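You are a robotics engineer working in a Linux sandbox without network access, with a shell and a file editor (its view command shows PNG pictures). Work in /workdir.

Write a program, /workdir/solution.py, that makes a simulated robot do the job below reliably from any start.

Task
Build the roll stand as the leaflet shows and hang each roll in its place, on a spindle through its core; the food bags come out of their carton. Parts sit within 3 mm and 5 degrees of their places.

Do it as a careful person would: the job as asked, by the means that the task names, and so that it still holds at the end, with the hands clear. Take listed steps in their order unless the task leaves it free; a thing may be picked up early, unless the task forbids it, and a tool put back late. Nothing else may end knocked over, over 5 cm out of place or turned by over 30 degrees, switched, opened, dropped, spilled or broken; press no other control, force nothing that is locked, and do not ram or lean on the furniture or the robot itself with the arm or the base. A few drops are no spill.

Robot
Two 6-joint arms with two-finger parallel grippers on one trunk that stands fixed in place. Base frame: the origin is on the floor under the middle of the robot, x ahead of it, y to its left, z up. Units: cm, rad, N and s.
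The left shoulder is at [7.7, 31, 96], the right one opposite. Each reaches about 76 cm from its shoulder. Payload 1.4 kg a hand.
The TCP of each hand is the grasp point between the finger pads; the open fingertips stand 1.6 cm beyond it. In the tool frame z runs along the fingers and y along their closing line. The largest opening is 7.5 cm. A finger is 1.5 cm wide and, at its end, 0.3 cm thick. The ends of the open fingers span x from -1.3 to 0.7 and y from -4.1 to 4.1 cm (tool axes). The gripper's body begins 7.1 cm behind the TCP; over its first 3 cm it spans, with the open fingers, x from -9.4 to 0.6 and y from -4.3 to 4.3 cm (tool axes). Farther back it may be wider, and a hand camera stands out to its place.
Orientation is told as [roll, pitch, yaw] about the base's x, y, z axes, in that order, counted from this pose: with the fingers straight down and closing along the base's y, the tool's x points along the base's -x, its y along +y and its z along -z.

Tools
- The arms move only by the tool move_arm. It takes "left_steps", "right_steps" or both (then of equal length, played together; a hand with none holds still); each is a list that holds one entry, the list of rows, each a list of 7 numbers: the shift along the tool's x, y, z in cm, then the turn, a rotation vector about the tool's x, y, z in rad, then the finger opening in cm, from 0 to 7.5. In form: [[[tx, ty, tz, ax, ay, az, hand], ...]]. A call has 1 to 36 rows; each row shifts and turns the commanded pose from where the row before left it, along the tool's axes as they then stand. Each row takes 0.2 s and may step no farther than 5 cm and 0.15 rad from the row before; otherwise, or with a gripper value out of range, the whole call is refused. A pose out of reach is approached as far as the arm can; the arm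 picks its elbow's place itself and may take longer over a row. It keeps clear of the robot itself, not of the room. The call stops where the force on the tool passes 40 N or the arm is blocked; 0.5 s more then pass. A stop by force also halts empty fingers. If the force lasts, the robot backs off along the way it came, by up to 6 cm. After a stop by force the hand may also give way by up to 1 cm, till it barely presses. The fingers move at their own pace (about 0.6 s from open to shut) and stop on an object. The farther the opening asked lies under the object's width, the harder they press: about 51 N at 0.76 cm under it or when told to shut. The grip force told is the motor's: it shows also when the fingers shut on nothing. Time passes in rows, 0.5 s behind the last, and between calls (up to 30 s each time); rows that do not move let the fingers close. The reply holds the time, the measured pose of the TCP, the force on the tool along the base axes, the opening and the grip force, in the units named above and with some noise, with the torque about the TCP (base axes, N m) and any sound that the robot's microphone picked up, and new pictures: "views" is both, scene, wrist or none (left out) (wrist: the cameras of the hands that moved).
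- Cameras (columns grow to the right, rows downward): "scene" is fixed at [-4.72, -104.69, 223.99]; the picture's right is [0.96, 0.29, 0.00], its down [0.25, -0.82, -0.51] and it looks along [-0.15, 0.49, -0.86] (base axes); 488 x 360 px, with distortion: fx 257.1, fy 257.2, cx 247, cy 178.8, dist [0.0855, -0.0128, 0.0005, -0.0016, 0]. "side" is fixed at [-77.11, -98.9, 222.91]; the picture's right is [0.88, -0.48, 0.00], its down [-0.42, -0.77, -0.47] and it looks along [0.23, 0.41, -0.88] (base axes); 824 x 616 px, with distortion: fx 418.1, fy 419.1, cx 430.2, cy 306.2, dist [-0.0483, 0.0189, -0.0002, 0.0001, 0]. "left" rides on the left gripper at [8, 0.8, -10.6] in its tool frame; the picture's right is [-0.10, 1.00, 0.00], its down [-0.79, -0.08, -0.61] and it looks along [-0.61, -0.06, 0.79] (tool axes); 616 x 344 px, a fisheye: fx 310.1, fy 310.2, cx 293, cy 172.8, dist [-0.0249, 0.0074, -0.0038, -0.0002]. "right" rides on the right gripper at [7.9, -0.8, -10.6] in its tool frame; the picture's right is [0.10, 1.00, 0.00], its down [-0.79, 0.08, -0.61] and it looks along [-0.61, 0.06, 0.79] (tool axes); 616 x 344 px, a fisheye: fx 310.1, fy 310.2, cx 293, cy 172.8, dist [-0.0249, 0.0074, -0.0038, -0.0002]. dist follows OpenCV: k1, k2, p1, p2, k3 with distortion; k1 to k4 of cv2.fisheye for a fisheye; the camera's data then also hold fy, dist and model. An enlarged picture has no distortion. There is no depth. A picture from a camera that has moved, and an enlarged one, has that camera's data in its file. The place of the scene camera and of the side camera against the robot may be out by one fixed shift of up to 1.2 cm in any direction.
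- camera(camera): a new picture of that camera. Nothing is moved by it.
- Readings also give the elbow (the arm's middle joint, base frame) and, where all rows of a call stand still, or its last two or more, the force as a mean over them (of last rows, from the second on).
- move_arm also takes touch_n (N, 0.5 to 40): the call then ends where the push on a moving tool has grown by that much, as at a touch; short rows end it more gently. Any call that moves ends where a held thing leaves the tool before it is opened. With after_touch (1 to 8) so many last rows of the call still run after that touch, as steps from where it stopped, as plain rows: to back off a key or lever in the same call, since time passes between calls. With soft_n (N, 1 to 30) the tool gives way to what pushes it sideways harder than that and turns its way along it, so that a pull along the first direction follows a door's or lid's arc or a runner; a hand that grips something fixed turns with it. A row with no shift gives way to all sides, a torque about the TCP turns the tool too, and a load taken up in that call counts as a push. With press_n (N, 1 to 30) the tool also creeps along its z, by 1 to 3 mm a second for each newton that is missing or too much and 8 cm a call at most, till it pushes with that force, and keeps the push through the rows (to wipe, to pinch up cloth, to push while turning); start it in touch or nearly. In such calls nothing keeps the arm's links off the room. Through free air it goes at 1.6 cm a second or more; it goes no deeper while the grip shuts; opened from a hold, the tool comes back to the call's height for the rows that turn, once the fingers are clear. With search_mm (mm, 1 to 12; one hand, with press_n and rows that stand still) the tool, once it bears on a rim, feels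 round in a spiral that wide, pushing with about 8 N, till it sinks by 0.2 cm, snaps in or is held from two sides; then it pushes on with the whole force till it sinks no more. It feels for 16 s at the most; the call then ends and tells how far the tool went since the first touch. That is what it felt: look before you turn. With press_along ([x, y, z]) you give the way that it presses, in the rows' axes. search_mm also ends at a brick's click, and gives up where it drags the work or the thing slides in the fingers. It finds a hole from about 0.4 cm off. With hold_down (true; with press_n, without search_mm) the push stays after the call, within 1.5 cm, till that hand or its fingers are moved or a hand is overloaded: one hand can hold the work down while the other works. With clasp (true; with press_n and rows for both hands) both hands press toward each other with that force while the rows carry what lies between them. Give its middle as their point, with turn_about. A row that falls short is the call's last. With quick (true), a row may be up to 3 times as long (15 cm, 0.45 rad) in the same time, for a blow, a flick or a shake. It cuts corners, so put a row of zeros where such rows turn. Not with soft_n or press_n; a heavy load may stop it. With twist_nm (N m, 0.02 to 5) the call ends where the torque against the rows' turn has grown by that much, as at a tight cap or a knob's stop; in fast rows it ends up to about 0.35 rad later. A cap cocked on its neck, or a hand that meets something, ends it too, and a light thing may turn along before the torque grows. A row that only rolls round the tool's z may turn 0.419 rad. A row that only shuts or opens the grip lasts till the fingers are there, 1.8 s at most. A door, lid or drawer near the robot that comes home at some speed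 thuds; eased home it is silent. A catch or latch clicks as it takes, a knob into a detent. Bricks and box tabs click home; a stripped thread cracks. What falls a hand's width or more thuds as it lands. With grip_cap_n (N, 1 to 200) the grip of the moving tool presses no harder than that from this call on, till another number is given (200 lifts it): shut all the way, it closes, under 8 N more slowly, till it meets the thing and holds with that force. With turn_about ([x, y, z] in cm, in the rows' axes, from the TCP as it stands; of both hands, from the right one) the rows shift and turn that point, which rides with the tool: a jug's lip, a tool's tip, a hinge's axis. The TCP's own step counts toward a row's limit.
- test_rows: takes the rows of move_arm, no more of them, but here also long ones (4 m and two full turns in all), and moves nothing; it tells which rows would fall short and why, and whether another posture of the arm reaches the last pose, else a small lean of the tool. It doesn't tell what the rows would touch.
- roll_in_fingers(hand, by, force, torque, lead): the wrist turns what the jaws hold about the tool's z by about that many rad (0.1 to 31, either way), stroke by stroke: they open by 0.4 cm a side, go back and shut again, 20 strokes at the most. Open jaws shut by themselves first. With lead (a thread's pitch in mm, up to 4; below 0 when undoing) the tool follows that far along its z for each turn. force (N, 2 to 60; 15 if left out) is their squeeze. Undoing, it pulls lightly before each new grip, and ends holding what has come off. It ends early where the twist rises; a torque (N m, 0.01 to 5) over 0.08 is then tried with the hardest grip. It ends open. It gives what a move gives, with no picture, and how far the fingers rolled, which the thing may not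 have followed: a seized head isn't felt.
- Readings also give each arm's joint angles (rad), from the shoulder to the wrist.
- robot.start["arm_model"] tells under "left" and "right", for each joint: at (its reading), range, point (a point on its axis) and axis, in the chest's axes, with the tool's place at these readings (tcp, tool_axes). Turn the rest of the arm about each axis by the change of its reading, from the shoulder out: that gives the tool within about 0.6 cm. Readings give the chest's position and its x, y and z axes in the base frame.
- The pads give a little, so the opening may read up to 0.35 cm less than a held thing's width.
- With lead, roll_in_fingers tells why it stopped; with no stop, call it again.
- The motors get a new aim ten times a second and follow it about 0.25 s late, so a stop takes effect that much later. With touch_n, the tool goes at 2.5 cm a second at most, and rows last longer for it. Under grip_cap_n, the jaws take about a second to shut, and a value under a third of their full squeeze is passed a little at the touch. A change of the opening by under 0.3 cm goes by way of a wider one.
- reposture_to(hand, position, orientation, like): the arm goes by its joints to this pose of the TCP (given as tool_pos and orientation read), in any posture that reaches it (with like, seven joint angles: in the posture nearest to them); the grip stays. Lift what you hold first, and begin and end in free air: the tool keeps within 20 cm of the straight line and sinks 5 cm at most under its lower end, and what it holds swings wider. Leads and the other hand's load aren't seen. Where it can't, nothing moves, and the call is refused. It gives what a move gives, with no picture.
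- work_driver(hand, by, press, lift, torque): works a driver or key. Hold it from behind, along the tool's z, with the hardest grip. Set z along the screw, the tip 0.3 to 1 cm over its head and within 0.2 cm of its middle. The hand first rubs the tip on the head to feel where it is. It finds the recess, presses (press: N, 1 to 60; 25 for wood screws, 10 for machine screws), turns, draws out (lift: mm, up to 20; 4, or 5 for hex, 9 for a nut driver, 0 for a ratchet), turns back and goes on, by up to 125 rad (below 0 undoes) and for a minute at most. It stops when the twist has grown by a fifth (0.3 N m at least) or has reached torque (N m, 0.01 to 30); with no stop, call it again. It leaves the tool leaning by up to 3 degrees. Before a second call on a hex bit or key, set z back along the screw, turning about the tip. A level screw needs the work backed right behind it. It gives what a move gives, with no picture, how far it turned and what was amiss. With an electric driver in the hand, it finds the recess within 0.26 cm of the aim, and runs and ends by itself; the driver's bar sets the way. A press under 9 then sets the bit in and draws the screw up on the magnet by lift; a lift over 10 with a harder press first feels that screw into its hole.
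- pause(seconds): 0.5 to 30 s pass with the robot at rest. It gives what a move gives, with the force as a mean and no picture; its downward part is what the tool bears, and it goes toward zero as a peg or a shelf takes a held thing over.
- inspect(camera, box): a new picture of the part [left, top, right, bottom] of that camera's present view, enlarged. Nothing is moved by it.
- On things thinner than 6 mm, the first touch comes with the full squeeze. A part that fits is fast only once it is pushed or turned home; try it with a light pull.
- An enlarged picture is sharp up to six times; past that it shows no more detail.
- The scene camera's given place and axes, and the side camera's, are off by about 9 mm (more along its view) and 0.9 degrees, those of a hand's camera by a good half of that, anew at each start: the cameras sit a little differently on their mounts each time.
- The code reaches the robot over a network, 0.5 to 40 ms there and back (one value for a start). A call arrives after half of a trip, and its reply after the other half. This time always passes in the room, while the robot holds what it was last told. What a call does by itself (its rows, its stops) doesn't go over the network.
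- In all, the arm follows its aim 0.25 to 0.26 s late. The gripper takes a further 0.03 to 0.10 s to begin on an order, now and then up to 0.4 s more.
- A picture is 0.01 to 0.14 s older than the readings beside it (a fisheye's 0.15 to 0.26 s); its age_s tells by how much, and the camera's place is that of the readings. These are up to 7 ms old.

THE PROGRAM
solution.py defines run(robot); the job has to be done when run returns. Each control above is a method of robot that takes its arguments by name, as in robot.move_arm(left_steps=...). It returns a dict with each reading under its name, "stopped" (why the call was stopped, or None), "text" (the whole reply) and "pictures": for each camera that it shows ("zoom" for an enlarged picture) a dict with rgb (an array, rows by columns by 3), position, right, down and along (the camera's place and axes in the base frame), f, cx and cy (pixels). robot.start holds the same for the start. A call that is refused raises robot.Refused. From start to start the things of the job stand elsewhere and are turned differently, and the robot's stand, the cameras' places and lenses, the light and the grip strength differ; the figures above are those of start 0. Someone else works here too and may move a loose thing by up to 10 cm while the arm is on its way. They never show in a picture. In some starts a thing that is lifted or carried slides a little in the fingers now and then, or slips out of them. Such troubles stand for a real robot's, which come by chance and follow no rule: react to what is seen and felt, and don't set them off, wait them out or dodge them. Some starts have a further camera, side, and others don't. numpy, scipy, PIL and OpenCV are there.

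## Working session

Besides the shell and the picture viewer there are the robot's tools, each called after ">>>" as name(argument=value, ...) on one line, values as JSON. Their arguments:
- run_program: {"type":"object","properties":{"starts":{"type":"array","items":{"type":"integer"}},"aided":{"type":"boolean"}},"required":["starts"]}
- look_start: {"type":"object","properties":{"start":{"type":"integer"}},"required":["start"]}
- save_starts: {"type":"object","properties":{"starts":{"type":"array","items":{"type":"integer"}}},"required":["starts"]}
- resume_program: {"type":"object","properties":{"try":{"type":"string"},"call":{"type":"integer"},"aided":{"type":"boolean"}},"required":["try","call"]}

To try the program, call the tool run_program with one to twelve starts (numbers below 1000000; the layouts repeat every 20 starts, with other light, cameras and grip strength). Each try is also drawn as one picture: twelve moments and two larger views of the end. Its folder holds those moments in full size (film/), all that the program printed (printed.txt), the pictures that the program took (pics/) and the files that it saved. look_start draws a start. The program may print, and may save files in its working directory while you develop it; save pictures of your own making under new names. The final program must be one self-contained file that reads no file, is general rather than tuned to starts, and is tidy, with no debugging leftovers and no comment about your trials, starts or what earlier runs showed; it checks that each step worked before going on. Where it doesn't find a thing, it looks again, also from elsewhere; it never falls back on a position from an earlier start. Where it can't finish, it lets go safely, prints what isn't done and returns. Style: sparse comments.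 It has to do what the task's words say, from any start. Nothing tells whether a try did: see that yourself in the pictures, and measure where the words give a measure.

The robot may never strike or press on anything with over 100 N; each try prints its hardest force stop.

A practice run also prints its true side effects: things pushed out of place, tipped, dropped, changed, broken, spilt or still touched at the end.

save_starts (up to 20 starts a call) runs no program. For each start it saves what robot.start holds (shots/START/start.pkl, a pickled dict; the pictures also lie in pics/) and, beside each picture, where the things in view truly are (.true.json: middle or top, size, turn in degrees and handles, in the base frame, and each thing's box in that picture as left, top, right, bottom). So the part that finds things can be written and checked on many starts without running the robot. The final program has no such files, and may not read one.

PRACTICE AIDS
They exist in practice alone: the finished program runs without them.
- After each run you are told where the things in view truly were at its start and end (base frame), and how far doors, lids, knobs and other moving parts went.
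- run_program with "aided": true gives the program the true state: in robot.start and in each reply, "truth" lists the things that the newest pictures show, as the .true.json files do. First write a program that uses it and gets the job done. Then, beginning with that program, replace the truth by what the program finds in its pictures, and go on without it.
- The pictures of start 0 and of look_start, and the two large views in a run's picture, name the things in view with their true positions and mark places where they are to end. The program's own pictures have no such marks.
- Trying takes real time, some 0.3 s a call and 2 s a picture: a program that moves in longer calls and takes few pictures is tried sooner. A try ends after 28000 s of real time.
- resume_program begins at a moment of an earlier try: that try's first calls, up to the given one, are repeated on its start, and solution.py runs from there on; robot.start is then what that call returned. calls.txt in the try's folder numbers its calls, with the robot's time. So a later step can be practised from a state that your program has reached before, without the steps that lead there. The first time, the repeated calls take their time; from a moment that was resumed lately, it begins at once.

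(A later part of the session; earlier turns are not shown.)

```bash
cd /workdir && cat src/a_math.py src/b_shapes.py
```

```text
"""Builds the roll stand and hangs the four rolls, guided by the two hand cameras.

Lengths are in cm. Poses are 4x4 matrices. A part's x runs along its length.
"""
import itertools

import cv2
import numpy as np
from scipy.linalg import block_diag
from scipy.ndimage import gaussian_filter1d
from scipy.sparse.csgraph import dijkstra
from scipy.spatial import ConvexHull
from scipy.spatial.distance import cdist
from scipy.spatial.transform import Rotation

X, Y, Z = np.eye(3)
RANDOM = np.random.default_rng(1)
FINGERS_DOWN = np.diag([-1.0, 1.0, -1.0, 1.0])


class Trouble(Exception):
    """A step that did not work out."""


def unit(v):
    return v / np.maximum(np.linalg.norm(v, axis=-1, keepdims=True), 1e-12)


def shift(x=0.0, y=0.0, z=0.0):
    """A translation; arrays give a stack of poses."""
    xyz = np.stack(np.broadcast_arrays(x, y, z), -1)
    T = np.tile(np.eye(4), xyz.shape[:-1] + (1, 1))
    T[..., :3, 3] = xyz
    return T


def along(v):
    return shift(*np.moveaxis(np.asarray(v, float), -1, 0))


def turn(axis, angle):
    """A rotation about a unit axis; an array of angles gives a stack of poses."""
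    angle = np.asarray(angle, float)[..., None, None]
    K = np.zeros((4, 4))
    K[:3, :3] = np.cross(np.eye(3), axis)
    return np.eye(4) + np.sin(angle) * K + (1 - np.cos(angle)) * (K @ K)


def inv(T):
    return np.linalg.inv(T)


def apply(T, points):
    return np.asarray(points, float) @ np.swapaxes(T[..., :3, :3], -1, -2) + (
        T[..., None, :3, 3] if T.ndim > 2 else T[:3, 3])


def nudge(T, d):
    """T shifted by d[:3] and turned by d[3:] about its own origin, in its own axes."""
    d = np.asarray(d, float)
    D = along(d[..., :3])
    D[..., :3, :3] = Rotation.from_rotvec(d[..., 3:].reshape(-1, 3)).as_matrix().reshape(D[..., :3, :3].shape)
    return T @ D


def offset(A, B):
    """The d for which nudge(A, d) is B."""
    D = inv(A) @ B
    spin = Rotation.from_matrix(D[..., :3, :3].reshape(-1, 3, 3)).as_rotvec()
    return np.concatenate([D[..., :3, 3], spin.reshape(D[..., :3, 3].shape)], -1)


def apart(A, B, lever=15.0):
    """About how far a point at the lever's end goes from one pose to the other."""
    d = offset(A, B)
    return np.linalg.norm(d[..., :3], axis=-1) + lever * np.linalg.norm(d[..., 3:], axis=-1)


def line(*poses, step=1.0):
    """Poses along straight lines through the given ones."""
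    legs = [nudge(A, np.linspace(0, 1, int(apart(A, B) / step) + 2)[1:, None] * offset(A, B))
            for A, B in zip(poses, poses[1:])]
    return np.concatenate([poses[0][None]] + legs)


def raised(T, height):
    return shift(z=height) @ T


def flat_pose(x, y, z, yaw):
    return shift(x, y, z) @ turn(Z, yaw)


def pointing(v):
    """The rotation that takes x along v and leaves y level."""
    return turn(Z, np.arctan2(v[1], v[0])) @ turn(Y, -np.arctan2(v[2], np.hypot(v[0], v[1])))


def heading(T):
    return np.arctan2(T[..., 1, 0], T[..., 0, 0])


def wrap(angle):
    return (angle + np.pi) % (2 * np.pi) - np.pi


def grid(*axes):
    """All combinations of the given values, one array for each axis."""
    return [a.ravel() for a in np.meshgrid(*axes, indexing="ij")]


def climb(score, widths, first=1800, rounds=9):
    """The point of highest score within these widths about zero, by random search."""
    tries = RANDOM.uniform(-1, 1, (first, len(widths))) * widths
    for k in range(rounds):
        scores = np.concatenate([score(some) for some in np.array_split(tries, len(tries) // 300)])
        best = tries[np.argsort(-scores)[:20]]
        tries = np.repeat(best, 30, 0) + RANDOM.normal(size=(600, len(widths))) * widths * 0.25 * 0.72 ** k
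        tries = np.vstack([best, np.clip(tries, -np.array(widths), widths)])
    return best[0]


class Chain:
    """Kinematics of one arm: a yaw joint, three pitch joints and a yaw-roll wrist."""

    JOINTS = [0, 1, 3, 4, 5, 6]
    LEVEL = np.array([0, 0, np.pi / 2, 0, np.pi / 2, 0])

    def __init__(self, model, chest):
        self.at = np.array(model["at"])[self.JOINTS]
        self.limits = np.array(model["range"])[self.JOINTS]
        self.points = np.array(model["point"])[self.JOINTS] + chest
        self.axes = unit(np.array(model["axis"])[self.JOINTS])
        self.tool = shift(*(np.array(model["tcp"]) + chest))
        self.tool[:3, :3] = Rotation.from_matrix(np.array(model["tool_axes"]).T).as_matrix()
        self.tool, self.points, self.axes = self.joints(self.LEVEL)
        self.at = self.LEVEL
        self.wrist = np.array([self.points[4, 0], self.points[4, 1], self.points[5, 2]])

    def links(self, q):
        """How far each link has moved from its place at the joint angles self.at."""
        q = np.asarray(q, float)
        T, out = np.eye(4), []
        for i in range(6):
            T = T @ shift(*self.points[i]) @ turn(self.axes[i], q[..., i] - self.at[i]) @ shift(*-self.points[i])
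            out.append(T)
        return np.stack(out, axis=-3)

    def joints(self, q):
        """The tool's pose, and a point on each joint's axis with its direction."""
        L = self.links(q)
        points = np.einsum("...jab,jb->...ja", L[..., :3, :3], self.points) + L[..., :3, 3]
        return L[..., 5, :, :] @ self.tool, points, np.einsum("...jab,jb->...ja", L[..., :3, :3], self.axes)

    def pose(self, q):
        return self.links(q)[..., 5, :, :] @ self.tool

    def solve(self, T):
        """Joint angles for tool poses, and the room (rad) left to the nearest limit."""
        M = T @ inv(self.tool)
        R = M[..., :3, :3]
        w = R @ self.wrist + M[..., :3, 3] - self.points[0]
        yaw = np.arctan2(w[..., 1], w[..., 0])
        R = turn(Z, -yaw)[..., :3, :3] @ R
        side = np.arcsin(np.clip(R[..., 1, 0], -1, 1))
        pitch = np.arctan2(-R[..., 2, 0], R[..., 0, 0])
        roll = np.arctan2(-R[..., 1, 2], R[..., 1, 1])
        plane = [p[0] - 1j * p[2] for p in (*(self.points[:4] - self.points[0]), self.wrist - self.points[0])]
        upper, fore, last = np.diff(plane[1:])
        span = np.hypot(w[..., 0], w[..., 1]) - 1j * w[..., 2] - plane[1] - last * np.exp(1j * pitch)
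        bend = (abs(span) ** 2 - abs(upper) ** 2 - abs(fore) ** 2) / (2 * abs(upper) * abs(fore))
        elbow = np.arccos(np.clip(bend, -1, 1)) - np.angle(fore / upper)
        shoulder = np.angle(span / (upper + fore * np.exp(1j * elbow)))
        signs = np.sign([self.axes[i, k] for i, k in enumerate((2, 1, 1, 1, 2, 0))])
        q = self.LEVEL + signs * np.stack([yaw, shoulder, elbow, wrap(pitch - shoulder - elbow), side, roll], -1)
        return q, np.where(abs(bend) < 1, self.room(q), -abs(bend))

    def room(self, q):
        straight = 0.6 * (q[..., 2] - 0.35)
        return np.minimum(np.minimum(q - self.limits[:, 0], self.limits[:, 1] - q).min(-1), straight)


# ---------------------------------------------------------------- shapes

GREEN, WOOD, BROWN, BLUE, GREY, DARK, OTHER = range(7)

TABLE_Z, BOARD_Z = 73.5, 74.7
FLOOR, WALL_TOP, GROOVE_Y = 1.8, 2.8, 11.2
RAIL_X, RAIL_SEATS, NOTCH = 12.2, (4.5, 9.86), 1.62
SPINDLE_X, SPINDLE_SEATS = (-8.4, -2.8, 2.8, 8.4), (4.8, 6.0, 7.2, 8.4)
SPINDLE_HALF, SPINDLE_R, ROLL_HALF, CORE_R = 13.1, 0.6, 10.0, 1.3
CORE_PLAY = CORE_R - SPINDLE_R


def box(x0, x1, y0, y1, z0, z1):
    return np.array(list(itertools.product((x0, x1), (y0, y1), (z0, z1))), float)


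def slab(profile, half):
    """An (x, z) outline drawn out along y."""
    return np.array([(x, y, z) for x, z in profile for y in (-half, half)])


def rings(stations, n=20):
    a = np.arange(n) * 2 * np.pi / n
    return np.vstack([np.c_[np.full(n, x), r * np.cos(a), r * np.sin(a)] for x, r in stations])


class Shape:
    """Convex solids of known colour, with marks along their edges."""

    def __init__(self, solids, marked=True, spacing=0.6):
        self.colours = np.array([colour for _, colour in solids])
        self.boxes = np.array([(p.min(0), p.max(0)) for p, _ in solids])
        self.low, self.high = self.boxes[:, 0].min(0), self.boxes[:, 1].max(0)
        faces, edges, corners = [], [], []
        for points, _ in solids:
            hull = ConvexHull(points)
            corners += [points, points[hull.simplices].mean(1)]
            faces.append(np.unique(hull.equations.round(6), axis=0))
            for i, near in enumerate(hull.neighbors):
                for k, j in enumerate(near):
                    if i < j and hull.equations[i, :3] @ hull.equations[j, :3] < 0.93:
                        edges.append(points[np.sort(np.delete(hull.simplices[i], k))])
        most = max(map(len, faces))
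        self.planes = np.array([np.vstack([f, np.repeat(f[:1], most - len(f), 0)]) for f in faces])
        marks = []
        for a, b in edges:
            n = int(np.linalg.norm(b - a) / spacing + 0.3)
            marks += [np.r_[a + (b - a) * (k + 0.5) / n, unit(b - a)] for k in range(n)]
        marks = np.array(marks).reshape(-1, 6)
        marks = marks[np.sort(np.unique(marks[:, :3].round(2), axis=0, return_index=True)[1])]
        self.skin = np.vstack(corners[::2] + [marks[:, :3]] + corners[1::2])
        self.skin = self.skin[np.unique((self.skin / 0.9).round(), axis=0, return_index=True)[1]]
        self.edge_marks = marks if marked else marks[:0]

    def marks(self, eye):
        """Points on the edges and the edges' directions, as seen from eye."""
        return self.edge_marks[:, :3], self.edge_marks[:, 3:]

    def cast(self, eye, rays):
        """For the rays that hit: their indices, distances, colours and face normals."""
        with np.errstate(divide="ignore", invalid="ignore"):
            t = (np.array([self.low, self.high]) - eye)[:, None] / rays
            index = np.flatnonzero((t.min(0).max(1) < t.max(0).min(1)) & (t.max(0).min(1) > 0))
            rate = np.einsum("nd,skd->nsk", rays[index], self.planes[..., :3], optimize=True)
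            t = -(self.planes[..., :3] @ eye + self.planes[..., 3]) / rate
        enter = np.where(rate < 0, t, -np.inf)
        face, near = enter.argmax(2), enter.max(2)
        near[(near > np.where(rate >= 0, t, np.inf).min(2)) | (near < 0)] = np.inf
        solid = near.argmin(1)
        rows = np.arange(len(index))
        return index, near[rows, solid], self.colours[solid], self.planes[solid, face[rows, solid], :3]

    def distance(self, points):
        """Roughly how far points lie outside the shape."""
        gap = np.maximum(self.boxes[:, 0] - points[:, None], points[:, None] - self.boxes[:, 1])
        outside = np.linalg.norm(np.maximum(gap, 0), axis=2)
        planes = (np.einsum("nd,skd->nsk", points, self.planes[..., :3], optimize=True) + self.planes[..., 3]).max(2)
        return np.where(outside > 0, np.maximum(outside, planes), planes).min(1)


class Rod(Shape):
    """A roll or a spindle: round about x, its outline depends on the eye."""

    def __init__(self, half, radius, colour, taper=0.0):
        self.half, self.radius, self.end_radius, self.taper = half, radius, radius - 0.45 * taper, taper
        stations = [(-half, self.end_radius), (half, self.end_radius), (taper - half, radius), (half - taper, radius)]
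        super().__init__([(np.unique(rings(stations), axis=0), colour)], marked=False)
        self.skin = rings([(x, radius) for x in np.linspace(-half, half, 15)], 8)

    def marks(self, eye):
        along = np.linspace(-1, 1, int(self.half * 3)) * (self.half - self.taper - 0.3)
        facing = np.arctan2(eye[2], eye[1])
        spread = np.arccos(min(1.0, self.radius / np.hypot(eye[1], eye[2])))
        points = [np.c_[along, np.tile(self.radius * np.array([np.cos(a), np.sin(a)]), (len(along), 1))]
                  for a in (facing - spread, facing + spread)]
        rim = rings([(-self.half, self.end_radius), (self.half, self.end_radius)], int(8 + 12 * self.radius))
        return np.vstack(points + [rim]), np.vstack([np.tile(X, (2 * len(along), 1)), unit(np.cross(X, rim))])


def panel_top(x):
    return 8.78 + 0.2157 * x


def panel_shape():
    slots = sorted([(x, 0.46, z) for x, z in zip((-RAIL_X, RAIL_X), RAIL_SEATS)]
                   + [(x, 0.7, z) for x, z in zip(SPINDLE_X, SPINDLE_SEATS)])
    solids, foot = [], [(-14, 0.35), (-13.75, 0), (-14, panel_top(-14))]
    for x, half, seat in slots:
        a, b = x - half, x + half
        solids.append(foot + [(a, 0), (a, panel_top(a) - 0.33), (a - 0.2, panel_top(a - 0.2))])
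        solids.append([(a, 0), (b, 0), (b, seat), (a, seat)])
        foot = [(b, 0), (b, panel_top(b) - 0.25), (b + 0.2, panel_top(b + 0.2))]
    solids.append(foot + [(13.75, 0), (14, 0.35), (14, panel_top(14))])
    return Shape([(slab(s, 0.5), WOOD) for s in solids])


def rail_shape():
    a, b = GROOVE_Y - 0.57, GROOVE_Y + 0.57
    middle = [(s * x, z) for s in (-1, 1) for x, z in ((a - 0.2, 0), (a, 0.3), (a, 3.2))]
    end = [[(a, NOTCH), (b, NOTCH), (b, 3.2), (a, 3.2)], [(b, 0.3), (b + 0.2, 0), (13, 0), (13, 3.2), (b, 3.2)]]
    return Shape([(slab(middle, 0.4), BROWN)] + [(slab(p, 0.4) * (s, 1, 1), BROWN) for p in end for s in (-1, 1)])


def base_shape():
    plate, inner, outer, end = 1.55, 0.54, 1.48, 14.2
    solids = [box(-14.76, 14.76, -13.06, 13.06, 0.25, plate)]
    wall = [(inner, plate), (outer, plate), (outer, WALL_TOP), (inner + 0.18, WALL_TOP), (inner, WALL_TOP - 0.2)]
    for y, s in itertools.product((-GROOVE_Y, GROOVE_Y), (-1, 1)):
        solids.append(slab(wall, end)[:, [1, 0, 2]] * (1, s, 1) + (0, y, 0))
        solids.append(box(s * end, s * 14.76, y - outer, y + outer, plate, WALL_TOP))
    solids += [box(-end, end, y - inner, y + inner, plate, FLOOR) for y in (-GROOVE_Y, GROOVE_Y)]
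    return Shape([(s, WOOD) for s in solids])


# Where the board's racks hold the parts, across the board from the middle of the base's place.
RACK_SPINDLES, RACK_RAILS, RACK_PANELS = (17.9, 21.2, 24.5, 27.8), (31.1, 34.9), (38.7, 42.5)
CRADLES = {"brown": -18.8, "blue": -26.1, "silver": -33.4, "white": -40.7}


def rack_shape():
    gaps = [(y, 0.75) for y in RACK_SPINDLES] + [(y, 0.55) for y in RACK_RAILS] + [(y, 0.65) for y in RACK_PANELS]
    cuts = [16.4] + [y + s * half for y, half in gaps for s in (-1, 1)] + [43.9]
    return Shape([(box(x - 0.4, x + 0.4, a, b, 0, 2), GREY)
                  for x in (-7.5, 7.5) for a, b in zip(cuts[::2], cuts[1::2])], spacing=0.8)


def finger_shape(side):
    """A finger in the tool's axes with its pad at y = 0, from sections (z, far x, thickness)."""
    sections = [(1.6, -0.87, 0.27), (0.6, -1.84, 0.48), (-1.2, -2.93, 0.8), (-4.8, -6.0, 2.35), (-5.6, -9.4, 2.45),
                (-7.1, -9.4, 2.45)]
    cuts = [np.array([(x, side * y, z) for x in (far, 0.45) for y in (0.02, thick)]) for z, far, thick in sections]
    shape = Shape([(np.vstack(pair), DARK) for pair in zip(cuts, cuts[1:])], spacing=0.15)
    shape.edge_marks = shape.edge_marks[shape.edge_marks[:, 2] > -3.8]
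    return shape


def upright(radius, x, y, z0, z1):
    return rings([(z0, radius), (z1, radius)], 12)[:, [1, 2, 0]] + (x, y, 0)


def plain(colour, *solids, spacing=9.0):
    """A shape that is in the way, but whose edges are not looked for."""
    return Shape([(points, colour) for points in solids], marked=False, spacing=spacing)


BASE, PANEL, RAIL, RACK = base_shape(), panel_shape(), rail_shape(), rack_shape()
SPINDLE = Rod(SPINDLE_HALF, SPINDLE_R, BROWN, taper=0.55)
ROLLS = {"silver": Rod(ROLL_HALF, 1.75, GREY), "brown": Rod(ROLL_HALF, 2.15, BROWN),
         "blue": Rod(ROLL_HALF, 1.8, BLUE), "white": Rod(ROLL_HALF, 2.0, GREY)}
CHOCKS = plain(GREY, *[box(x - 1, x + 1, -0.25, 0.25, 0, 0.5) + (0, CRADLES[name] + side * ROLLS[name].radius, 0)
                       for name in ("brown", "blue", "silver") for x in (-7, 7) for side in (-1, 1)])
CARTON = Shape([(box(-10.75, 10.25, -2.7, 2.7, 0, 5.2), GREY),
                (slab([(-10.75, 5.2), (-6.4, 7.2), (-6.37, 7.13), (-10.6, 5.2)], 2.7), BLUE)])
BOARD = Shape([(box(-17.5, 38.5, -45, 45, -1.2, 0), GREEN)], spacing=1.2)
LEAFLET = plain(GREY, slab([(18.6, 0), (38, 0), (38, 26.5)], 21) + (0, -22, 0))
TABLE = plain(GREY, box(-21, 48, -64, 60, -5, TABLE_Z - BOARD_Z))
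WALL = plain(OTHER, box(-60, 60, 60, 70, -5, 90))
TRUNK = plain(DARK, box(-16, 16, -44, 44, 79, 85.5), upright(6, 6, 30, 85, 101), upright(6, 6, -30, 85, 101),
              upright(4, -3, 0, 85, 160))
FINGERS = {side: finger_shape(side) for side in (-1, 1)}
PALM = plain(DARK, box(-9.4, 0.6, -4.4, 4.4, -10.1, -5.9), upright(3.3, -4.4, 0, -21, -10.1), spacing=1.0)
CAMERA = plain(DARK, box(6.5, 10.3, -2.3, 2.3, -13.8, -9.6), box(-1, 8, -1.5, 1.5, -16, -12.5), spacing=1.0)


class Part:
    """A shape with its place in the room, or in the axes of the hand or part that holds it."""

    def __init__(self, name, shape, place, holder=None):
        self.name, self.shape, self.place, self.holder = name, shape, place, holder
        self.doubt = None

    @property
    def pose(self):
        return self.place if self.holder is None else self.holder.pose @ self.place

    def put(self, pose, holder=None):
        self.holder, self.place = holder, pose if holder is None else inv(holder.pose) @ pose

    def rides(self, other):
        """Whether this part goes along when the other part or hand moves."""
        return self is other or (self.holder is not None and self.holder.rides(other))
```

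```bash
cd /workdir && cat src/c_vision.py
```

```text
# ---------------------------------------------------------------- seeing

# log(R/G) and log(B/G) of each colour: its middle, the half-length of its streak and its width.
CHROMA = {GREEN: ((-0.28, -0.135), (0.07, 0.04), 0.07), WOOD: ((0.25, -0.53), (0.08, -0.22), 0.065),
          BROWN: ((0.39, -0.46), (0.08, -0.2), 0.075), BLUE: ((-0.27, 0.2), (0.08, -0.04), 0.08),
          GREY: ((0.0, -0.05), (0.01, -0.11), 0.07)}
# How well a colour seen (columns) stands for a colour expected (rows).
AKIN = np.array([[1, 0.02, 0.02, 0.1, 0.2, 0.5], [0.02, 1, 0.6, 0.02, 0.06, 0.3], [0.02, 0.6, 1, 0.02, 0.1, 0.4],
                 [0.1, 0.02, 0.02, 1, 0.3, 0.2], [0.25, 0.1, 0.1, 0.3, 1, 0.6], [0.2, 0.2, 0.2, 0.2, 0.8, 1],
                 [0.8, 0.6, 0.6, 0.8, 0.8, 0.8]], np.float32)


def camera_pose(picture):
    T = along(picture["position"])
    T[:3, :3] = Rotation.from_matrix(np.array([picture[k] for k in ("right", "down", "along")]).T).as_matrix()
    return T


def sample(image, uv):
    """The image's values at any array of pixel positions."""
    if image.ndim > 2 and image.shape[2] > 4:
        return np.concatenate([sample(image[..., :4].copy(), uv), sample(image[..., 4:].copy(), uv)], -1)
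    flat = np.asarray(uv, np.float32).reshape(-1, 2)
    padded = np.zeros((-(-max(len(flat), 1) // 1024) * 1024, 2), np.float32)
    padded[:len(flat)] = flat
    out = cv2.remap(image, padded.reshape(-1, 1024, 2), None, cv2.INTER_LINEAR, borderMode=cv2.BORDER_REPLICATE)
    return out.reshape(len(padded), -1)[:len(flat)].reshape(uv.shape[:-1] + image.shape[2:])


def chroma_of(rgb):
    return np.log((rgb[..., [0, 2]] + 4) / (rgb[..., 1:2] + 4))


def colour_odds(chroma, blur=0.0, sharpness=1.0):
    odds = []
    for middle, streak, width in CHROMA.values():
        d, streak = chroma - np.float32(middle), np.float32(streak)
        d = d - np.clip(d @ streak / (streak @ streak), -1, 1)[..., None] * streak
        odds.append((1 + (d ** 2).sum(-1) / (4 * ((width / sharpness) ** 2 + blur))) ** -4)
    return np.stack(odds, -1)


def white_balance(picture):
    """The gains of R, G and B that bring the picture's colours nearest to the known ones."""
    rgb = cv2.blur(picture["rgb"].astype(np.float32), (3, 3))[::8, ::8].reshape(-1, 3)
    chroma = chroma_of(rgb[(rgb.max(1) > 50) & (rgb.max(1) < 250)])
    red, blue = climb(lambda d: np.log(colour_odds(chroma - d[:, None], 0, 1.6).sum(-1) + 0.01).sum(1), [0.4] * 2, 600, 3)
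    return np.exp([-1.08 * red, 0, -1.08 * blue]).astype(np.float32)


class View:
    """One picture from a hand's camera, whole or enlarged."""

    def __init__(self, picture, camera, gains):
        self.camera, self.blockers = camera, []
        self.dist = picture["dist"] if picture.get("model") == "fisheye" else None
        self.focal = np.array([picture["f"], picture.get("fy", picture["f"])])
        self.centre = np.array([picture["cx"], picture["cy"]]) - 0.5
        self.rgb = cv2.GaussianBlur(picture["rgb"] * gains, (0, 0), 0.7)
        self.size = np.array(self.rgb.shape[1::-1])
        odds = colour_odds(chroma_of(self.rgb), (2.0 / (self.rgb[..., 1] + 4)) ** 2)
        odds /= odds.sum(-1, keepdims=True)
        dark = np.clip((38 - self.rgb.max(-1, keepdims=True)) / 24, 0, 1)
        dark = dark * np.maximum(odds[..., GREY:], dark ** 2)
        self.colours = np.concatenate([odds * (1 - dark), dark], -1).astype(np.float32)
        self.akin = self.colours @ AKIN.T

    @property
    def pose(self):
        return self.camera.pose

    def freeze(self, moving):
        """Keeps the view good after the hands have gone on."""
        self.camera = Part("camera", None, self.pose)
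        self.blockers = [Part(part.name, part.shape, part.pose) for part in moving]
        return self

    def warp(self, angle):
        a2 = angle ** 2
        return angle * (1 + a2 * (self.dist[0] + a2 * (self.dist[1] + a2 * (self.dist[2] + a2 * self.dist[3]))))

    def pixels(self, p):
        """Where points, given in the camera's axes, show."""
        if self.dist is None:
            return self.centre + self.focal * p[..., :2] / np.maximum(p[..., 2:], 1e-3)
        r = np.maximum(np.hypot(p[..., :1], p[..., 1:2]), 1e-9)
        return self.centre + self.focal * p[..., :2] * self.warp(np.minimum(np.arctan2(r, p[..., 2:]), 1.4)) / r

    def rays(self, uv):
        m = (uv - self.centre) / self.focal
        if self.dist is None:
            return unit(np.concatenate([m, np.ones_like(m[..., :1])], -1))
        table = np.linspace(0, 1.4, 200)
        angle = np.interp(np.linalg.norm(m, axis=-1, keepdims=True), self.warp(table), table)
        return np.concatenate([unit(m) * np.sin(angle), np.cos(angle)], -1)

    def shows(self, p, margin=4):
        uv = self.pixels(p)
        return ((uv >= margin) & (uv < self.size - 1 - margin)).all(-1) & (unit(p)[..., 2] > 0.48)

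    def grid(self, step):
        """Pixel positions all over the picture."""
        return np.stack(np.meshgrid(*(np.arange(step / 2 - 0.5, n, step) for n in self.size)), -1)


def cast(eye, rays, parts):
    """For rays from a camera at pose eye: the distance, part, colour and normal of what each meets."""
    depth, which = np.full(len(rays), np.inf), np.full(len(rays), -1)
    colour, normal = np.full(len(rays), OTHER), np.tile(Z, (len(rays), 1))
    for k, part in enumerate(parts):
        pose = part.pose
        M = inv(pose) @ eye
        index, t, c, n = part.shape.cast(M[:3, 3], rays @ M[:3, :3].T)
        nearer = t < depth[index]
        index = index[nearer]
        depth[index], which[index], colour[index], normal[index] = t[nearer], k, c[nearer], n[nearer] @ pose[:3, :3].T
    return depth, which, colour, normal


def in_sight(eye, points, parts):
    """Which points, given in the camera's axes, nothing hides."""
    return cast(eye, unit(points), parts)[0] > np.linalg.norm(points, axis=1) - 1.0


def outline(view, parts, wanted):
    """The marks of the wanted parts that should show as clean edges, and what lies to each side of them."""
    eye, found, parts = view.pose, [], parts + view.blockers
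    for k, part in enumerate(parts):
        if part in wanted:
            M = inv(eye) @ part.pose
            points, tangents = part.shape.marks(inv(M)[:3, 3])
            found.append(np.c_[apply(M, points), tangents @ M[:3, :3].T, np.full(len(points), k), tangents[:, 0]])
    found = np.vstack(found)
    found = found[view.shows(found[:, :3], 6)]
    p, owner = found[:, :3], found[:, 6].astype(int)
    uv = view.pixels(p)
    slope = np.stack([view.pixels(p + 1e-3 * axis) - uv for axis in np.eye(3)], -1) * 1e3
    normal = unit(np.einsum("nij,nj->ni", slope, found[:, 3:6])) @ [[0, 1], [-1, 0]]
    cells = np.c_[(uv / 4).round(), (2 * np.abs(normal[:, 0])).round(), owner]
    rays = view.rays(uv[:, None] + normal[:, None] * np.array([-3.2, -0.9, 0.9, 3.2])[:, None])
    depth, which, colour, facing = (a.reshape(len(p), 4, *a.shape[1:]) for a in cast(eye, rays.reshape(-1, 3), parts))
    far = np.linalg.norm(p, axis=1)[:, None]
    own = (which[:, 1:3] == owner[:, None]) & (np.abs(depth[:, 1:3] - far) < 0.6 + far * 0.015)
    keep = own.any(1) & (depth[:, 1:3] > far - 0.8 - far * 0.015).all(1)
    keep &= (colour[:, 0] == colour[:, 1]) & (colour[:, 2] == colour[:, 3])
    keep &= ((colour != DARK) | (which == owner[:, None])).all(1) & (colour != DARK).any(1)
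    alike = np.einsum("nkd,nkd->nk", facing[:, :3], facing[:, 1:])
    round_side = np.array([isinstance(part.shape, Rod) for part in parts] + [False])[which[:, 1:3]]
    crease = ((alike[:, [0, 2]] > 0.95) | round_side).all(1) & ((alike[:, 1] < 0.8) | (which[:, 1] != which[:, 2]))
    keep = np.flatnonzero(keep & ((colour[:, 1] != colour[:, 2]) | crease))
    keep = keep[np.unique(cells[keep], axis=0, return_index=True)[1]]
    lit = np.where(round_side.any(1), 0, facing[:, 2, 2] - facing[:, 1, 2])
    lit = np.where((colour == DARK).any(1), np.where(colour[:, 1] == DARK, 1, -1), lit)
    pull = np.einsum("ni,nij->nj", normal, slope) @ eye[:3, :3].T
    return dict(point=apply(eye, p[keep]), pull=pull[keep], uv=uv[keep], normal=normal[keep], owner=owner[keep],
                sides=colour[keep, 1:3], lit=lit[keep], across=np.abs(found[keep, 7]) < 0.5)


def edges_near(view, marks, reach, count=4):
    """For each mark, the offsets (px) of the likeliest edges along its normal, and their merits."""
    steps = np.arange(-reach - 4, reach + 4.1, 0.5)
    uv = marks["uv"][:, None] + marks["normal"][:, None] * steps[:, None]
    beside = marks["normal"][:, None, ::-1] * (1.2, -1.2)
    rgb = sum(sample(view.rgb, uv + k * beside) for k in (-1, 0, 1)) / 3
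    rise = gaussian_filter1d(rgb, 1.2, axis=1, order=1) * 2
    light = rise.mean(-1)
    tint = np.linalg.norm(rise - light[..., None], axis=-1)
    rows = np.arange(len(uv))
    differ = ((marks["sides"][:, 0] != marks["sides"][:, 1]) & (marks["sides"].max(1) < DARK))[:, None]
    strength = np.hypot(light * np.where(differ, 0.45, 1), tint * np.where(differ, 2, 1))
    akin = sample(view.akin, uv)
    before, after = akin[rows, :, marks["sides"][:, 0]], akin[rows, :, marks["sides"][:, 1]]
    match = np.roll(before, 5, 1) * np.roll(after, -5, 1)
    swapped = np.roll(before, -5, 1) * np.roll(after, 5, 1)
    same = np.maximum(np.roll(before * after, 5, 1), np.roll(before * after, -5, 1))
    match = np.where(differ, np.maximum(match - 0.6 * np.maximum(swapped, same), 0.15 * match), 0.6 * match)
    match *= np.where(~differ & (light * marks["lit"][:, None] < 0) & (abs(marks["lit"]) > 0.4)[:, None], 0.3, 1)
    contrast = strength / (rgb.mean(-1) + 25)
    left, right = np.roll(strength, 1, 1), np.roll(strength, -1, 1)
    merit = match * contrast ** 2 / (contrast ** 2 + 0.025 ** 2) * ((strength > left) & (strength >= right))
    merit[:, np.abs(steps) > reach] = 0
    place = steps + 0.25 * np.clip((right - left) / np.maximum(2 * strength - left - right, 1e-6), -1, 1)
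    best = np.argsort(-merit * np.exp(-0.5 * (steps / reach) ** 2), axis=1)[:, :count]
    return place[rows[:, None], best], merit[rows[:, None], best]


def spread(*sigmas):
    """A covariance from the shifts' sigmas (cm) and the turns' (degrees)."""
    return np.diag(np.r_[sigmas[:3], np.radians(sigmas[3:])] ** 2)


def carried(cov, T):
    """A covariance of nudges to some frame, told for the frame that lies at T in it."""
    R = T[:3, :3].T
    A = np.block([[R, -R @ np.cross(np.eye(3), T[:3, 3])], [np.zeros((3, 3)), R]])
    return A @ cov @ A.T


class Fit:
    """Moves hands and parts, each within its covariance, till their edges lie on those in the views."""

    def __init__(self, views, parts, wanted, doubts):
        self.views, self.parts, self.wanted = views, parts, wanted
        self.movers = list(doubts)
        self.origins = [m.place.copy() for m in self.movers]
        self.root = block_diag(*[np.linalg.cholesky(cov + 1e-10 * np.eye(6)) for cov in doubts.values()])
        self.state, self.cov = np.zeros(len(self.root)), np.eye(len(self.root))
        self.information = np.eye(len(self.root))
        for width, starts in ((2.2, 24), (1.6, 6), (1.0, 0), (0.7, 0)):
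            if not self.measure(width):
                break
            self.step(width, starts)

    def measure(self, width):
        rows = []
        for number, view in enumerate(self.views):
            marks = outline(view, self.parts, self.wanted)
            if not len(marks["uv"]):
                continue
            J = np.zeros((len(marks["uv"]), len(self.state)))
            for k, mover in enumerate(self.movers):
                moved = np.array([part.rides(mover) for part in self.parts])[marks["owner"]]
                pose = mover.pose
                pull = marks["pull"] @ pose[:3, :3] * (moved - float(view.camera.rides(mover)))[:, None]
                J[:, 6 * k:6 * k + 6] = np.c_[pull, np.cross(apply(inv(pose), marks["point"]), pull)]
            J = J @ self.root
            doubt = np.sqrt(((J @ self.cov) * J).sum(1))
            reach = int(np.clip(3 * np.percentile(doubt, 97) + 2.5 * width, 4, 45))
            found = edges_near(view, marks, reach, 3 if reach < 10 else 6)
            place, merit = (np.pad(a, ((0, 0), (0, 6 - a.shape[1]))) for a in found)
            noise = np.hypot(0.6, 0.025 * np.linalg.norm(marks["pull"], axis=1))
            rows.append((J, place, merit, noise, marks["owner"], np.full(len(J), number), marks["across"],
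                         marks["sides"][:, 0] != marks["sides"][:, 1]))
        self.owner = np.zeros(0, int)
        if rows:
            self.J, place, self.merit, self.noise, self.owner, self.view, self.across, self.bold = (
                np.concatenate(a) for a in zip(*rows))
            self.place = place + (self.J @ self.state)[:, None]
            # Parts with few marks count for more, so that each is fitted in its own right.
            self.weight = np.minimum(1.0, 120 / np.bincount(self.owner)[self.owner]) ** 0.5
        return bool(rows)

    def settle(self, state, widths):
        """Expectation-maximisation from a state; returns its score, the state and its information."""
        for width in widths:
            sigma = self.noise * width / 0.6
            miss = self.place - (self.J @ state)[:, None]
            odds = self.merit * np.exp(-0.5 * (miss / sigma[:, None]) ** 2)
            total = odds.sum(1) + 0.08
            weight = self.weight * (1 - 0.08 / total) / (2.0 * sigma) ** 2
            mean = (odds * miss).sum(1) / np.maximum(total - 0.08, 1e-9)
            information = np.eye(len(state)) + self.J.T @ (weight[:, None] * self.J)
            state = state + np.linalg.solve(information, self.J.T @ (weight * mean) - state)
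        return 0.25 * self.weight @ np.log(total / 0.08) - 0.5 * state @ state, state, information

    def step(self, width, starts):
        root = np.linalg.cholesky(self.cov)
        doubt = np.percentile(np.linalg.norm(self.J @ root, axis=1), 90)
        widths = np.geomspace(max(width, 0.6 * doubt), width, 5)
        tries = [self.settle(self.state, np.r_[widths, width]), self.settle(self.state, [width] * 4)]
        if doubt > 1.2 * width:
            for _ in range(starts):
                tries.append(self.settle(self.state + 1.2 * root @ RANDOM.normal(size=len(root)), widths[1:]))
        for k in range(0, len(root), 6):
            for _ in range(starts // 4):
                kick = np.zeros(len(root))
                kick[k:k + 6] = 1.3 * RANDOM.normal(size=6)
                tries.append(self.settle(max(tries, key=lambda t: t[0])[1] + root @ kick, [2 * width, width, width]))
        _, self.state, self.information = max(tries, key=lambda t: t[0])
        self.cov = np.linalg.inv(self.information) * 4 + (self.cov * 0.08 if starts else 0)
        for mover, origin, d in zip(self.movers, self.origins, (self.root @ self.state).reshape(-1, 6)):
            mover.place = nudge(origin, d)

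    def undo(self, mover):
        mover.place = self.origins[self.movers.index(mover)]

    def support(self, parts, view=None, across=False, clear=0.08):
        """How many marks of these parts were looked for, and the share of them that lie on an edge."""
        mine = np.isin(self.owner, [self.parts.index(p) for p in parts])
        if mine.any():
            mine &= (self.across | (not across)) & (view is None or self.view == self.views.index(view))
        if not mine.any():
            return 0, 0.0
        miss = np.abs(self.place - (self.J @ self.state)[:, None])
        hit = ((miss < 2 * self.noise[:, None]) * np.minimum(1, self.merit / clear)).max(1)
        weight = np.where(self.bold, 1.0, 0.3)[mine]
        return int(mine.sum()), float(weight @ hit[mine] / weight.sum())

    def shows(self, part):
        """Whether a part's edges were found, those across its length too."""
        (count, share), (ends, end_share) = self.support([part]), self.support([part], across=True)
        return count >= 12 and share > 0.55 and (end_share > 0.35 or ends < 5)

    def doubt(self, mover):
        """The covariance left, in the mover's own axes."""
        rows = self.root[6 * self.movers.index(mover):][:6]
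        return rows @ np.linalg.solve(self.information, rows.T)
```

```bash
cd /workdir && cat src/d_hand.py src/e_cell.py
```

```text
# ---------------------------------------------------------------- hands

OPEN = 7.5
ARM_RADIUS = 4.5
BODY_SKIN = np.vstack([PALM.skin, CAMERA.skin])


def finger_skin(opening):
    half = np.asarray(opening)[..., None, None] / 2 * Y
    return np.concatenate([FINGERS[side].skin + side * half for side in (-1, 1)], -2)


class Hand:
    """An arm with its gripper and camera. Its true pose is its reading plus errors learnt from the pictures."""

    FRICTION = np.radians([0.12, 0.28, 0.16, 0.14, 0.14, 0.14])
    # Sigmas of the joints' offsets, their sag, the tool's offset, the shoulder's, and a rest that holds only nearby.
    ERRORS = np.r_[np.radians([0.6, 0.7, 0.8, 2.2, 2.2, 1.5, 0, 0.7, 0.7, 1.5, 2, 1]),
                   [0.3] * 3, [0.01] * 3, 1.2, 1.2, 0.5, 0.008, 0.008, 0.025, [0.09] * 3, [0.003] * 3]

    def __init__(self, name, start):
        self.name, self.side = name, 1 if name == "left" else -1
        self.chain = Chain(start["arm_model"][name], np.array(start["chest position"]))
        self.mean, self.cov = np.zeros(30), np.eye(30)
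        self.fingers = [Part("finger", FINGERS[side], np.eye(4), self) for side in (-1, 1)]
        self.body = self.fingers + [Part("palm", PALM, np.eye(4), self), Part("camera", CAMERA, np.eye(4), self)]
        lengths = np.linalg.norm(np.diff(self.chain.points[1:], axis=0), axis=1)
        self.links = [plain(OTHER, rings([(-3, ARM_RADIUS), (n + 3, ARM_RADIUS)], 8)) for n in lengths]
        self.held, self.girth, self.opening = None, 0.0, OPEN
        self.lag, self.drag, self.seen_at = np.zeros((3, 6))
        self.read(start)
        self.command = self.reading
        picture = start["pictures"][name]
        self.camera = Part("camera", None, inv(self.reading) @ camera_pose(picture), self)
        self.gains = white_balance(picture)
        self.lens = View(picture, self.camera, self.gains)

    def read(self, reply):
        self.reading = along(reply[self.name + "_tool_pos"])
        self.reading[:3, :3] = Rotation.from_euler("xyz", reply[self.name + "_orientation"]).as_matrix()
        self.reading = self.reading @ FINGERS_DOWN
        self.q = self.chain.solve(self.reading)[0]
        self.width, self.force = reply[self.name + "_width"], np.array(reply[self.name + "_force"])
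        for finger, side in zip(self.fingers, (-1, 1)):
            finger.place = shift(y=side * max(self.width, 0) / 2)
        self.place = self.pose_at(self.q)
        self.arm = self.arm_at(self.q)

    def arm_at(self, q):
        joints = self.chain.joints(q)[1]
        return [Part("arm", link, along(a) @ pointing(b - a)) for link, a, b in zip(self.links, joints[1:], joints[2:])]

    def ghost(self, pose):
        """The arm and the gripper as they will stand with the tool at this pose."""
        return self.arm_at(self.solve(pose)[0]) + [Part(part.name, part.shape, pose @ part.place) for part in self.body]

    @property
    def pose(self):
        return self.place

    def rides(self, other):
        return self is other

    def nearness(self, q):
        return np.exp(-np.linalg.norm(q - self.seen_at, axis=-1) / 0.6)

    def slopes(self, q):
        """How each unknown error moves the tool at these joint angles, in the tool's axes."""
        T, points, axes = self.chain.joints(q)
        R, tcp = T[..., :3, :3], T[..., None, :3, 3]
        joints = np.concatenate([np.cross(axes, tcp - points) @ R, axes @ R], -1)
        load = (axes * np.cross((tcp + points[..., 5:, :]) / 2 - points, -Z)).sum(-1, keepdims=True) / 40
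        shoulder = np.block([[R, 0 * R], [np.cross(np.eye(3), tcp - points[..., :1, :]) @ R, R]])
        tool = np.broadcast_to(np.eye(6), joints.shape)
        rest = tool * self.nearness(q)[..., None, None]
        return np.concatenate([joints, joints * load, tool, shoulder, rest], -2) * self.ERRORS[:, None]

    def pose_at(self, q):
        return nudge(self.chain.pose(q), self.mean @ self.slopes(q))

    def solve(self, T):
        """Joint angles that truly bring the tool to these poses, and the room left to the limits."""
        q, room = self.chain.solve(T)
        for _ in range(2):
            q, room = self.chain.solve(T @ inv(nudge(np.eye(4), self.mean @ self.slopes(q))))
        return q, room

    def reaches(self, *poses):
        """The least room over stacks of poses, element by element."""
        return np.min([self.solve(T)[1] for T in np.broadcast_arrays(*poses)], axis=0)

    def way_to(self, *poses):
        """Joint angles along straight lines from here through these poses."""
        path, room = self.solve(line(self.pose, *poses))
        if room[1:].min() < min(room[0], 0) - 0.03:
            raise Trouble(f"the {self.name} hand cannot reach along its way")
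        return np.vstack([self.q, path[1:]])

    def doubt(self):
        """The covariance of the tool's true pose, before a look."""
        keep = np.r_[np.ones(24), np.full(6, 0.9 * self.nearness(self.q))]
        self.mean, self.cov = self.mean * keep, self.cov * np.outer(keep, keep) + np.diag(1 - keep ** 2)
        self.seen_at = self.q
        self.place = self.pose_at(self.q)
        A = self.slopes(self.q)
        return A.T @ self.cov @ A

    def learn(self, cov):
        """Takes in that a look has put the tool at self.place, with this covariance."""
        A = self.slopes(self.q)
        before = A.T @ self.cov @ A
        gain = self.cov @ A @ inv(before)
        self.mean = self.mean + gain @ offset(self.pose_at(self.q), self.place)
        self.cov = self.cov - gain @ (before - cov) @ gain.T

    def shoulder(self):
        return self.chain.points[0] + (self.mean * self.ERRORS)[18:21]

    def bones(self, q):
        """Points along the arm's links."""
        points = self.chain.joints(q)[1]
        shares = np.linspace(0.2, 1, 5)[:, None]
        links = [points[..., k:k + 1, :] * (1 - shares) + points[..., k + 1:k + 2, :] * shares for k in (1, 2)]
        return np.concatenate(links + [points[..., 4:, :]], -2)

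    def rows(self, path, pace):
        """The poses to command along a path of joint angles, with friction and lag allowed for."""
        poses = self.chain.pose(path)
        steps = offset(poses[:-1], poses[1:])
        cost = np.maximum(np.linalg.norm(steps[:, :3], axis=1), 27 * np.linalg.norm(steps[:, 3:], axis=1)) / pace
        way = np.r_[0, np.cumsum(cost)]
        share = np.linspace(0, 1, int(1.25 * way[-1]) + 3)
        eased = way[-1] * (share - np.sin(2 * np.pi * share) / (8 * np.pi))
        q = np.stack([np.interp(eased, way, joint) for joint in path.T], -1)
        drags = []
        for step in np.diff(q, axis=0):
            self.drag = np.clip(self.drag + 4 * step, -self.FRICTION, self.FRICTION)
            drags.append(self.drag)
        q = q[1:] + self.lag + drags
        return self.chain.pose(np.clip(q, self.chain.limits[:, 0] + 0.004, self.chain.limits[:, 1] - 0.004))


# ---------------------------------------------------------------- moving

FAR = 7.5
JOINT_LEVERS = np.array([45, 50, 35, 25, 22, 15])


def clearance(points, parts, radius=0.0, far=FAR):
    """For each set of balls of this radius, how far it stays from the parts, up to far."""
    gaps = np.full(len(points), far + radius)
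    low, high = points.min(1) - gaps[:, None], points.max(1) + gaps[:, None]
    for part in parts:
        pose, shape = part.pose, part.shape
        corners = apply(pose, box(*np.c_[shape.low, shape.high].ravel()))
        rows = np.flatnonzero(((low < corners.max(0)) & (high > corners.min(0))).all(1))
        local = apply(inv(pose), points[rows])
        row, k = np.nonzero(np.maximum(shape.low - local, local - shape.high).max(2) < gaps[rows, None])
        for some in np.array_split(np.arange(len(row)), len(row) // 5000 + 1):
            np.minimum.at(gaps, rows[row[some]], shape.distance(local[row[some], k[some]]))
    return gaps - radius


class Cell:
    """The robot among the things that it knows of."""

    def __init__(self, robot):
        self.robot = robot
        self.hands = self.left, self.right = [Hand(name, robot.start) for name in ("left", "right")]
        self.board, self.trunk = Part("board", BOARD, np.eye(4)), Part("trunk", TRUNK, np.eye(4))
        shapes = {"rack": RACK, "chocks": CHOCKS, "leaflet": LEAFLET, "table": TABLE, "wall": WALL}
        self.fixtures = [self.board, self.trunk] + [Part(*item, np.eye(4), self.board) for item in shapes.items()]
        self.things, self.missing = [], []

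    def other(self, hand):
        return self.left if hand is self.right else self.right

    def limbs(self, *hands):
        """The parts of these arms, and what they carry."""
        return [p for hand in hands for p in hand.body + hand.arm + [t for t in self.things if t.rides(hand)]]

    def still(self):
        return self.fixtures + [t for t in self.things if not any(t.rides(hand) for hand in self.hands)]

    def call(self, control, **arguments):
        reply = getattr(self.robot, control)(**arguments)
        for hand in self.hands:
            hand.read(reply)
        return reply

    def send(self, hand, poses, **options):
        """Commands these poses in turn. Returns None, or why the arm did not get through them."""
        if apart(hand.command, poses[0], 30) > 4.4:
            poses = np.concatenate([line(hand.command, poses[0])[1:-1], poses])
        for some in np.array_split(poses, -(-len(poses) // 36)):
            steps = offset(np.concatenate([hand.command[None], some[:-1]]), some)
            rows = np.c_[steps, np.full(len(steps), hand.opening)].tolist()
            reply = self.call("move_arm", **{hand.name + "_steps": [rows]}, **options)
            hand.command = some[-1]
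            if reply["stopped"] or "as far as the arm can" in reply["text"]:
                hand.command = hand.reading
                return reply["stopped"] or "out of reach"
        return None

    def follow(self, hand, path, pace, free=True, **options):
        """Goes along joint angles. In free air, what the arm falls short by is added to later commands."""
        stopped = self.send(hand, hand.rows(path, pace), **options)
        if free and not stopped:
            hand.lag = np.clip(hand.lag + 0.7 * (path[-1] - hand.q), -0.06, 0.06)
        self.check_hold(hand)
        return stopped

    def check_hold(self, hand):
        if hand.held and hand.width < 0.5 * hand.girth:
            part, hand.held = hand.held, None
            self.forget(part)
            raise Trouble(f"the {part.name} slipped out of the {hand.name} hand")

    def forget(self, part):
        """The part, and what goes with it, is no longer where it was thought to be."""
        for thing in [t for t in self.things if t.rides(part)]:
            thing.put(thing.pose, self.board)
            self.things.remove(thing)
            self.missing.append(thing)

    def contents(self, part):
        return [thing for thing in self.things if thing.holder is part]

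    def slide(self, hand, *targets, pace=1.5, **options):
        """Goes along straight lines."""
        return self.follow(hand, hand.way_to(*targets), pace, **options)

    def settle(self, hand, target, within=0.15, lever=10.0, way=-Z):
        """Goes to a pose in free air till the readings agree. Each go has a run-up, so that friction acts alike."""
        goal, before = hand.solve(np.array([target, along(-way) @ target]))[0]
        before = goal + np.copysign(np.maximum(abs(before - goal), hand.FRICTION), before - goal)
        for attempt in range(5):
            if apart(hand.pose, target, lever) < within * 1.15 ** attempt:
                return
            stopped = self.follow(hand, np.vstack([hand.way_to(hand.pose_at(before)), goal]), 0.8)
            if stopped:
                raise Trouble(f"the {hand.name} hand was stopped: {stopped}")

    def jaws(self, hand, opening, **options):
        hand.opening = float(np.clip(opening, 0, OPEN))
        self.send(hand, np.array([hand.command] * 3), **options)

    def skin(self, hand):
        """Points all over the gripper and its load, in the tool's axes."""
        loads = [apply(inv(hand.pose) @ t.pose, t.shape.skin) for t in self.things if t.rides(hand)]
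        return np.vstack([finger_skin(hand.width), BODY_SKIN] + loads)

    def gaps(self, hand, q, skin=None, parts=None, far=FAR):
        """For each row of joint angles, how far arm and skin stay from the parts, up to far."""
        skin = self.skin(hand) if skin is None else skin
        parts = self.still() + self.limbs(self.other(hand)) if parts is None else parts
        bones = clearance(hand.bones(q), [part for part in parts if part is not self.trunk], ARM_RADIUS, far)
        return np.minimum(clearance(apply(hand.pose_at(q), skin), parts, far=far), bones)

    def level(self, hand):
        """Whether something lies loose in the hand's load, so that it must not tilt."""
        return bool(hand.held and self.contents(hand.held))

    def route(self, hand, goal, margin):
        """A free path of joint angles to the goal, or None. It keeps the margin but for near its ends."""
        straight = self.level(hand)
        ends = np.array([hand.q, hand.solve(goal)[0]])
        slack = np.minimum(self.gaps(hand, ends) - 0.3, margin)
        share = np.clip(RANDOM.uniform(-0.4, 1.4, (160, 1)), 0, 1)
        if straight:
            between = nudge(hand.pose, share * offset(hand.pose, goal))
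        else:
            between = hand.pose_at(ends[0] + share * (ends[1] - ends[0]) + RANDOM.normal(0, 0.12, (160, 6)))
        aside = RANDOM.uniform((-18, -16, -4), (10, 16, 24), (160, 3)) * RANDOM.uniform(0.2, 1, (160, 1))
        q, room = hand.solve(along(aside) @ between)
        nodes = np.vstack([ends, q[room > 0.02]])

        def leg(a, b):
            if straight:
                path, room = hand.solve(line(hand.pose_at(a), hand.pose_at(b), step=2.0))
            else:
                path, room = np.linspace(a, b, int(np.linalg.norm((b - a) * JOINT_LEVERS) / 1.8) + 2), np.ones(3)
            away = np.linalg.norm((path[:, None] - ends) * JOINT_LEVERS, axis=2)
            need = np.minimum((slack + 0.1 * away).min(1), margin)
            return path if (room[1:-1] > 0).all() and (self.gaps(hand, path, far=margin + 0.1) >= need).all() else None

        legs = {(0, 1): leg(*ends)}
        if legs[0, 1] is not None:
            return legs[0, 1]
        nodes = np.vstack([ends, nodes[2:][self.gaps(hand, nodes[2:], far=margin + 0.1) > margin]])
        cost = cdist(nodes * JOINT_LEVERS, nodes * JOINT_LEVERS) + 4
        while len(legs) < 120:
            before = dijkstra(cost, indices=0, return_predecessors=True)[1]
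            if before[1] < 0:
                break
            way = [1]
            while way[0]:
                way.insert(0, before[way[0]])
            for a, b in zip(way, way[1:]):
                if (a, b) not in legs:
                    legs[a, b] = leg(nodes[a], nodes[b])
                if legs[a, b] is None:
                    cost[a, b] = cost[b, a] = 0
                    near = np.linalg.norm((nodes[:, None] - nodes[[a, b]]) * JOINT_LEVERS, axis=2) < 10
                    cost[np.ix_(*near.T)] *= 1.3
                    break
            else:
                return np.vstack([legs[pair] for pair in zip(way, way[1:])])
        return None

    def go(self, hand, goal, margin=2.5):
        """Goes to a pose around whatever is in the way."""
        if hand.reaches(goal) < -0.01:
            raise Trouble(f"the {hand.name} hand cannot reach its goal")
        self.make_room(hand, goal[None])
        for share in (1.0, 0.8, 0.5):
            path = self.route(hand, goal, margin * share)
            if path is not None:
                stopped = self.follow(hand, path, 2.0 if self.level(hand) else 2.6 if hand.held else 3.6)
                if stopped:
                    raise Trouble(f"the {hand.name} hand was stopped: {stopped}")
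                return
            if not self.other(hand).held:
                self.park(self.other(hand))
        raise Trouble(f"no free way for the {hand.name} hand")

    def make_room(self, hand, poses):
        """Parks the other hand if it is empty and near these poses."""
        other = self.other(hand)
        if not other.held and self.gaps(hand, hand.solve(poses)[0], parts=self.limbs(other)).min() < 2.5:
            self.park(other)

    def park(self, hand):
        y, yaw = grid(np.arange(26, 50, 4.0), (-0.4, 0, 0.4))
        poses = flat_pose(25, hand.side * y, 104, yaw) @ FINGERS_DOWN
        q, room = hand.solve(poses)
        goal = poses[np.argmax(np.minimum(self.gaps(hand, q), 5) + 0.1 * y - abs(yaw) - 99 * (room < 0.02))]
        for margin in (3.0, 2.0, 1.0):
            path = self.route(hand, goal, margin)
            if path is not None and not self.follow(hand, path, 3.0):
                return
        raise Trouble(f"the {hand.name} hand cannot get out of the way")
```

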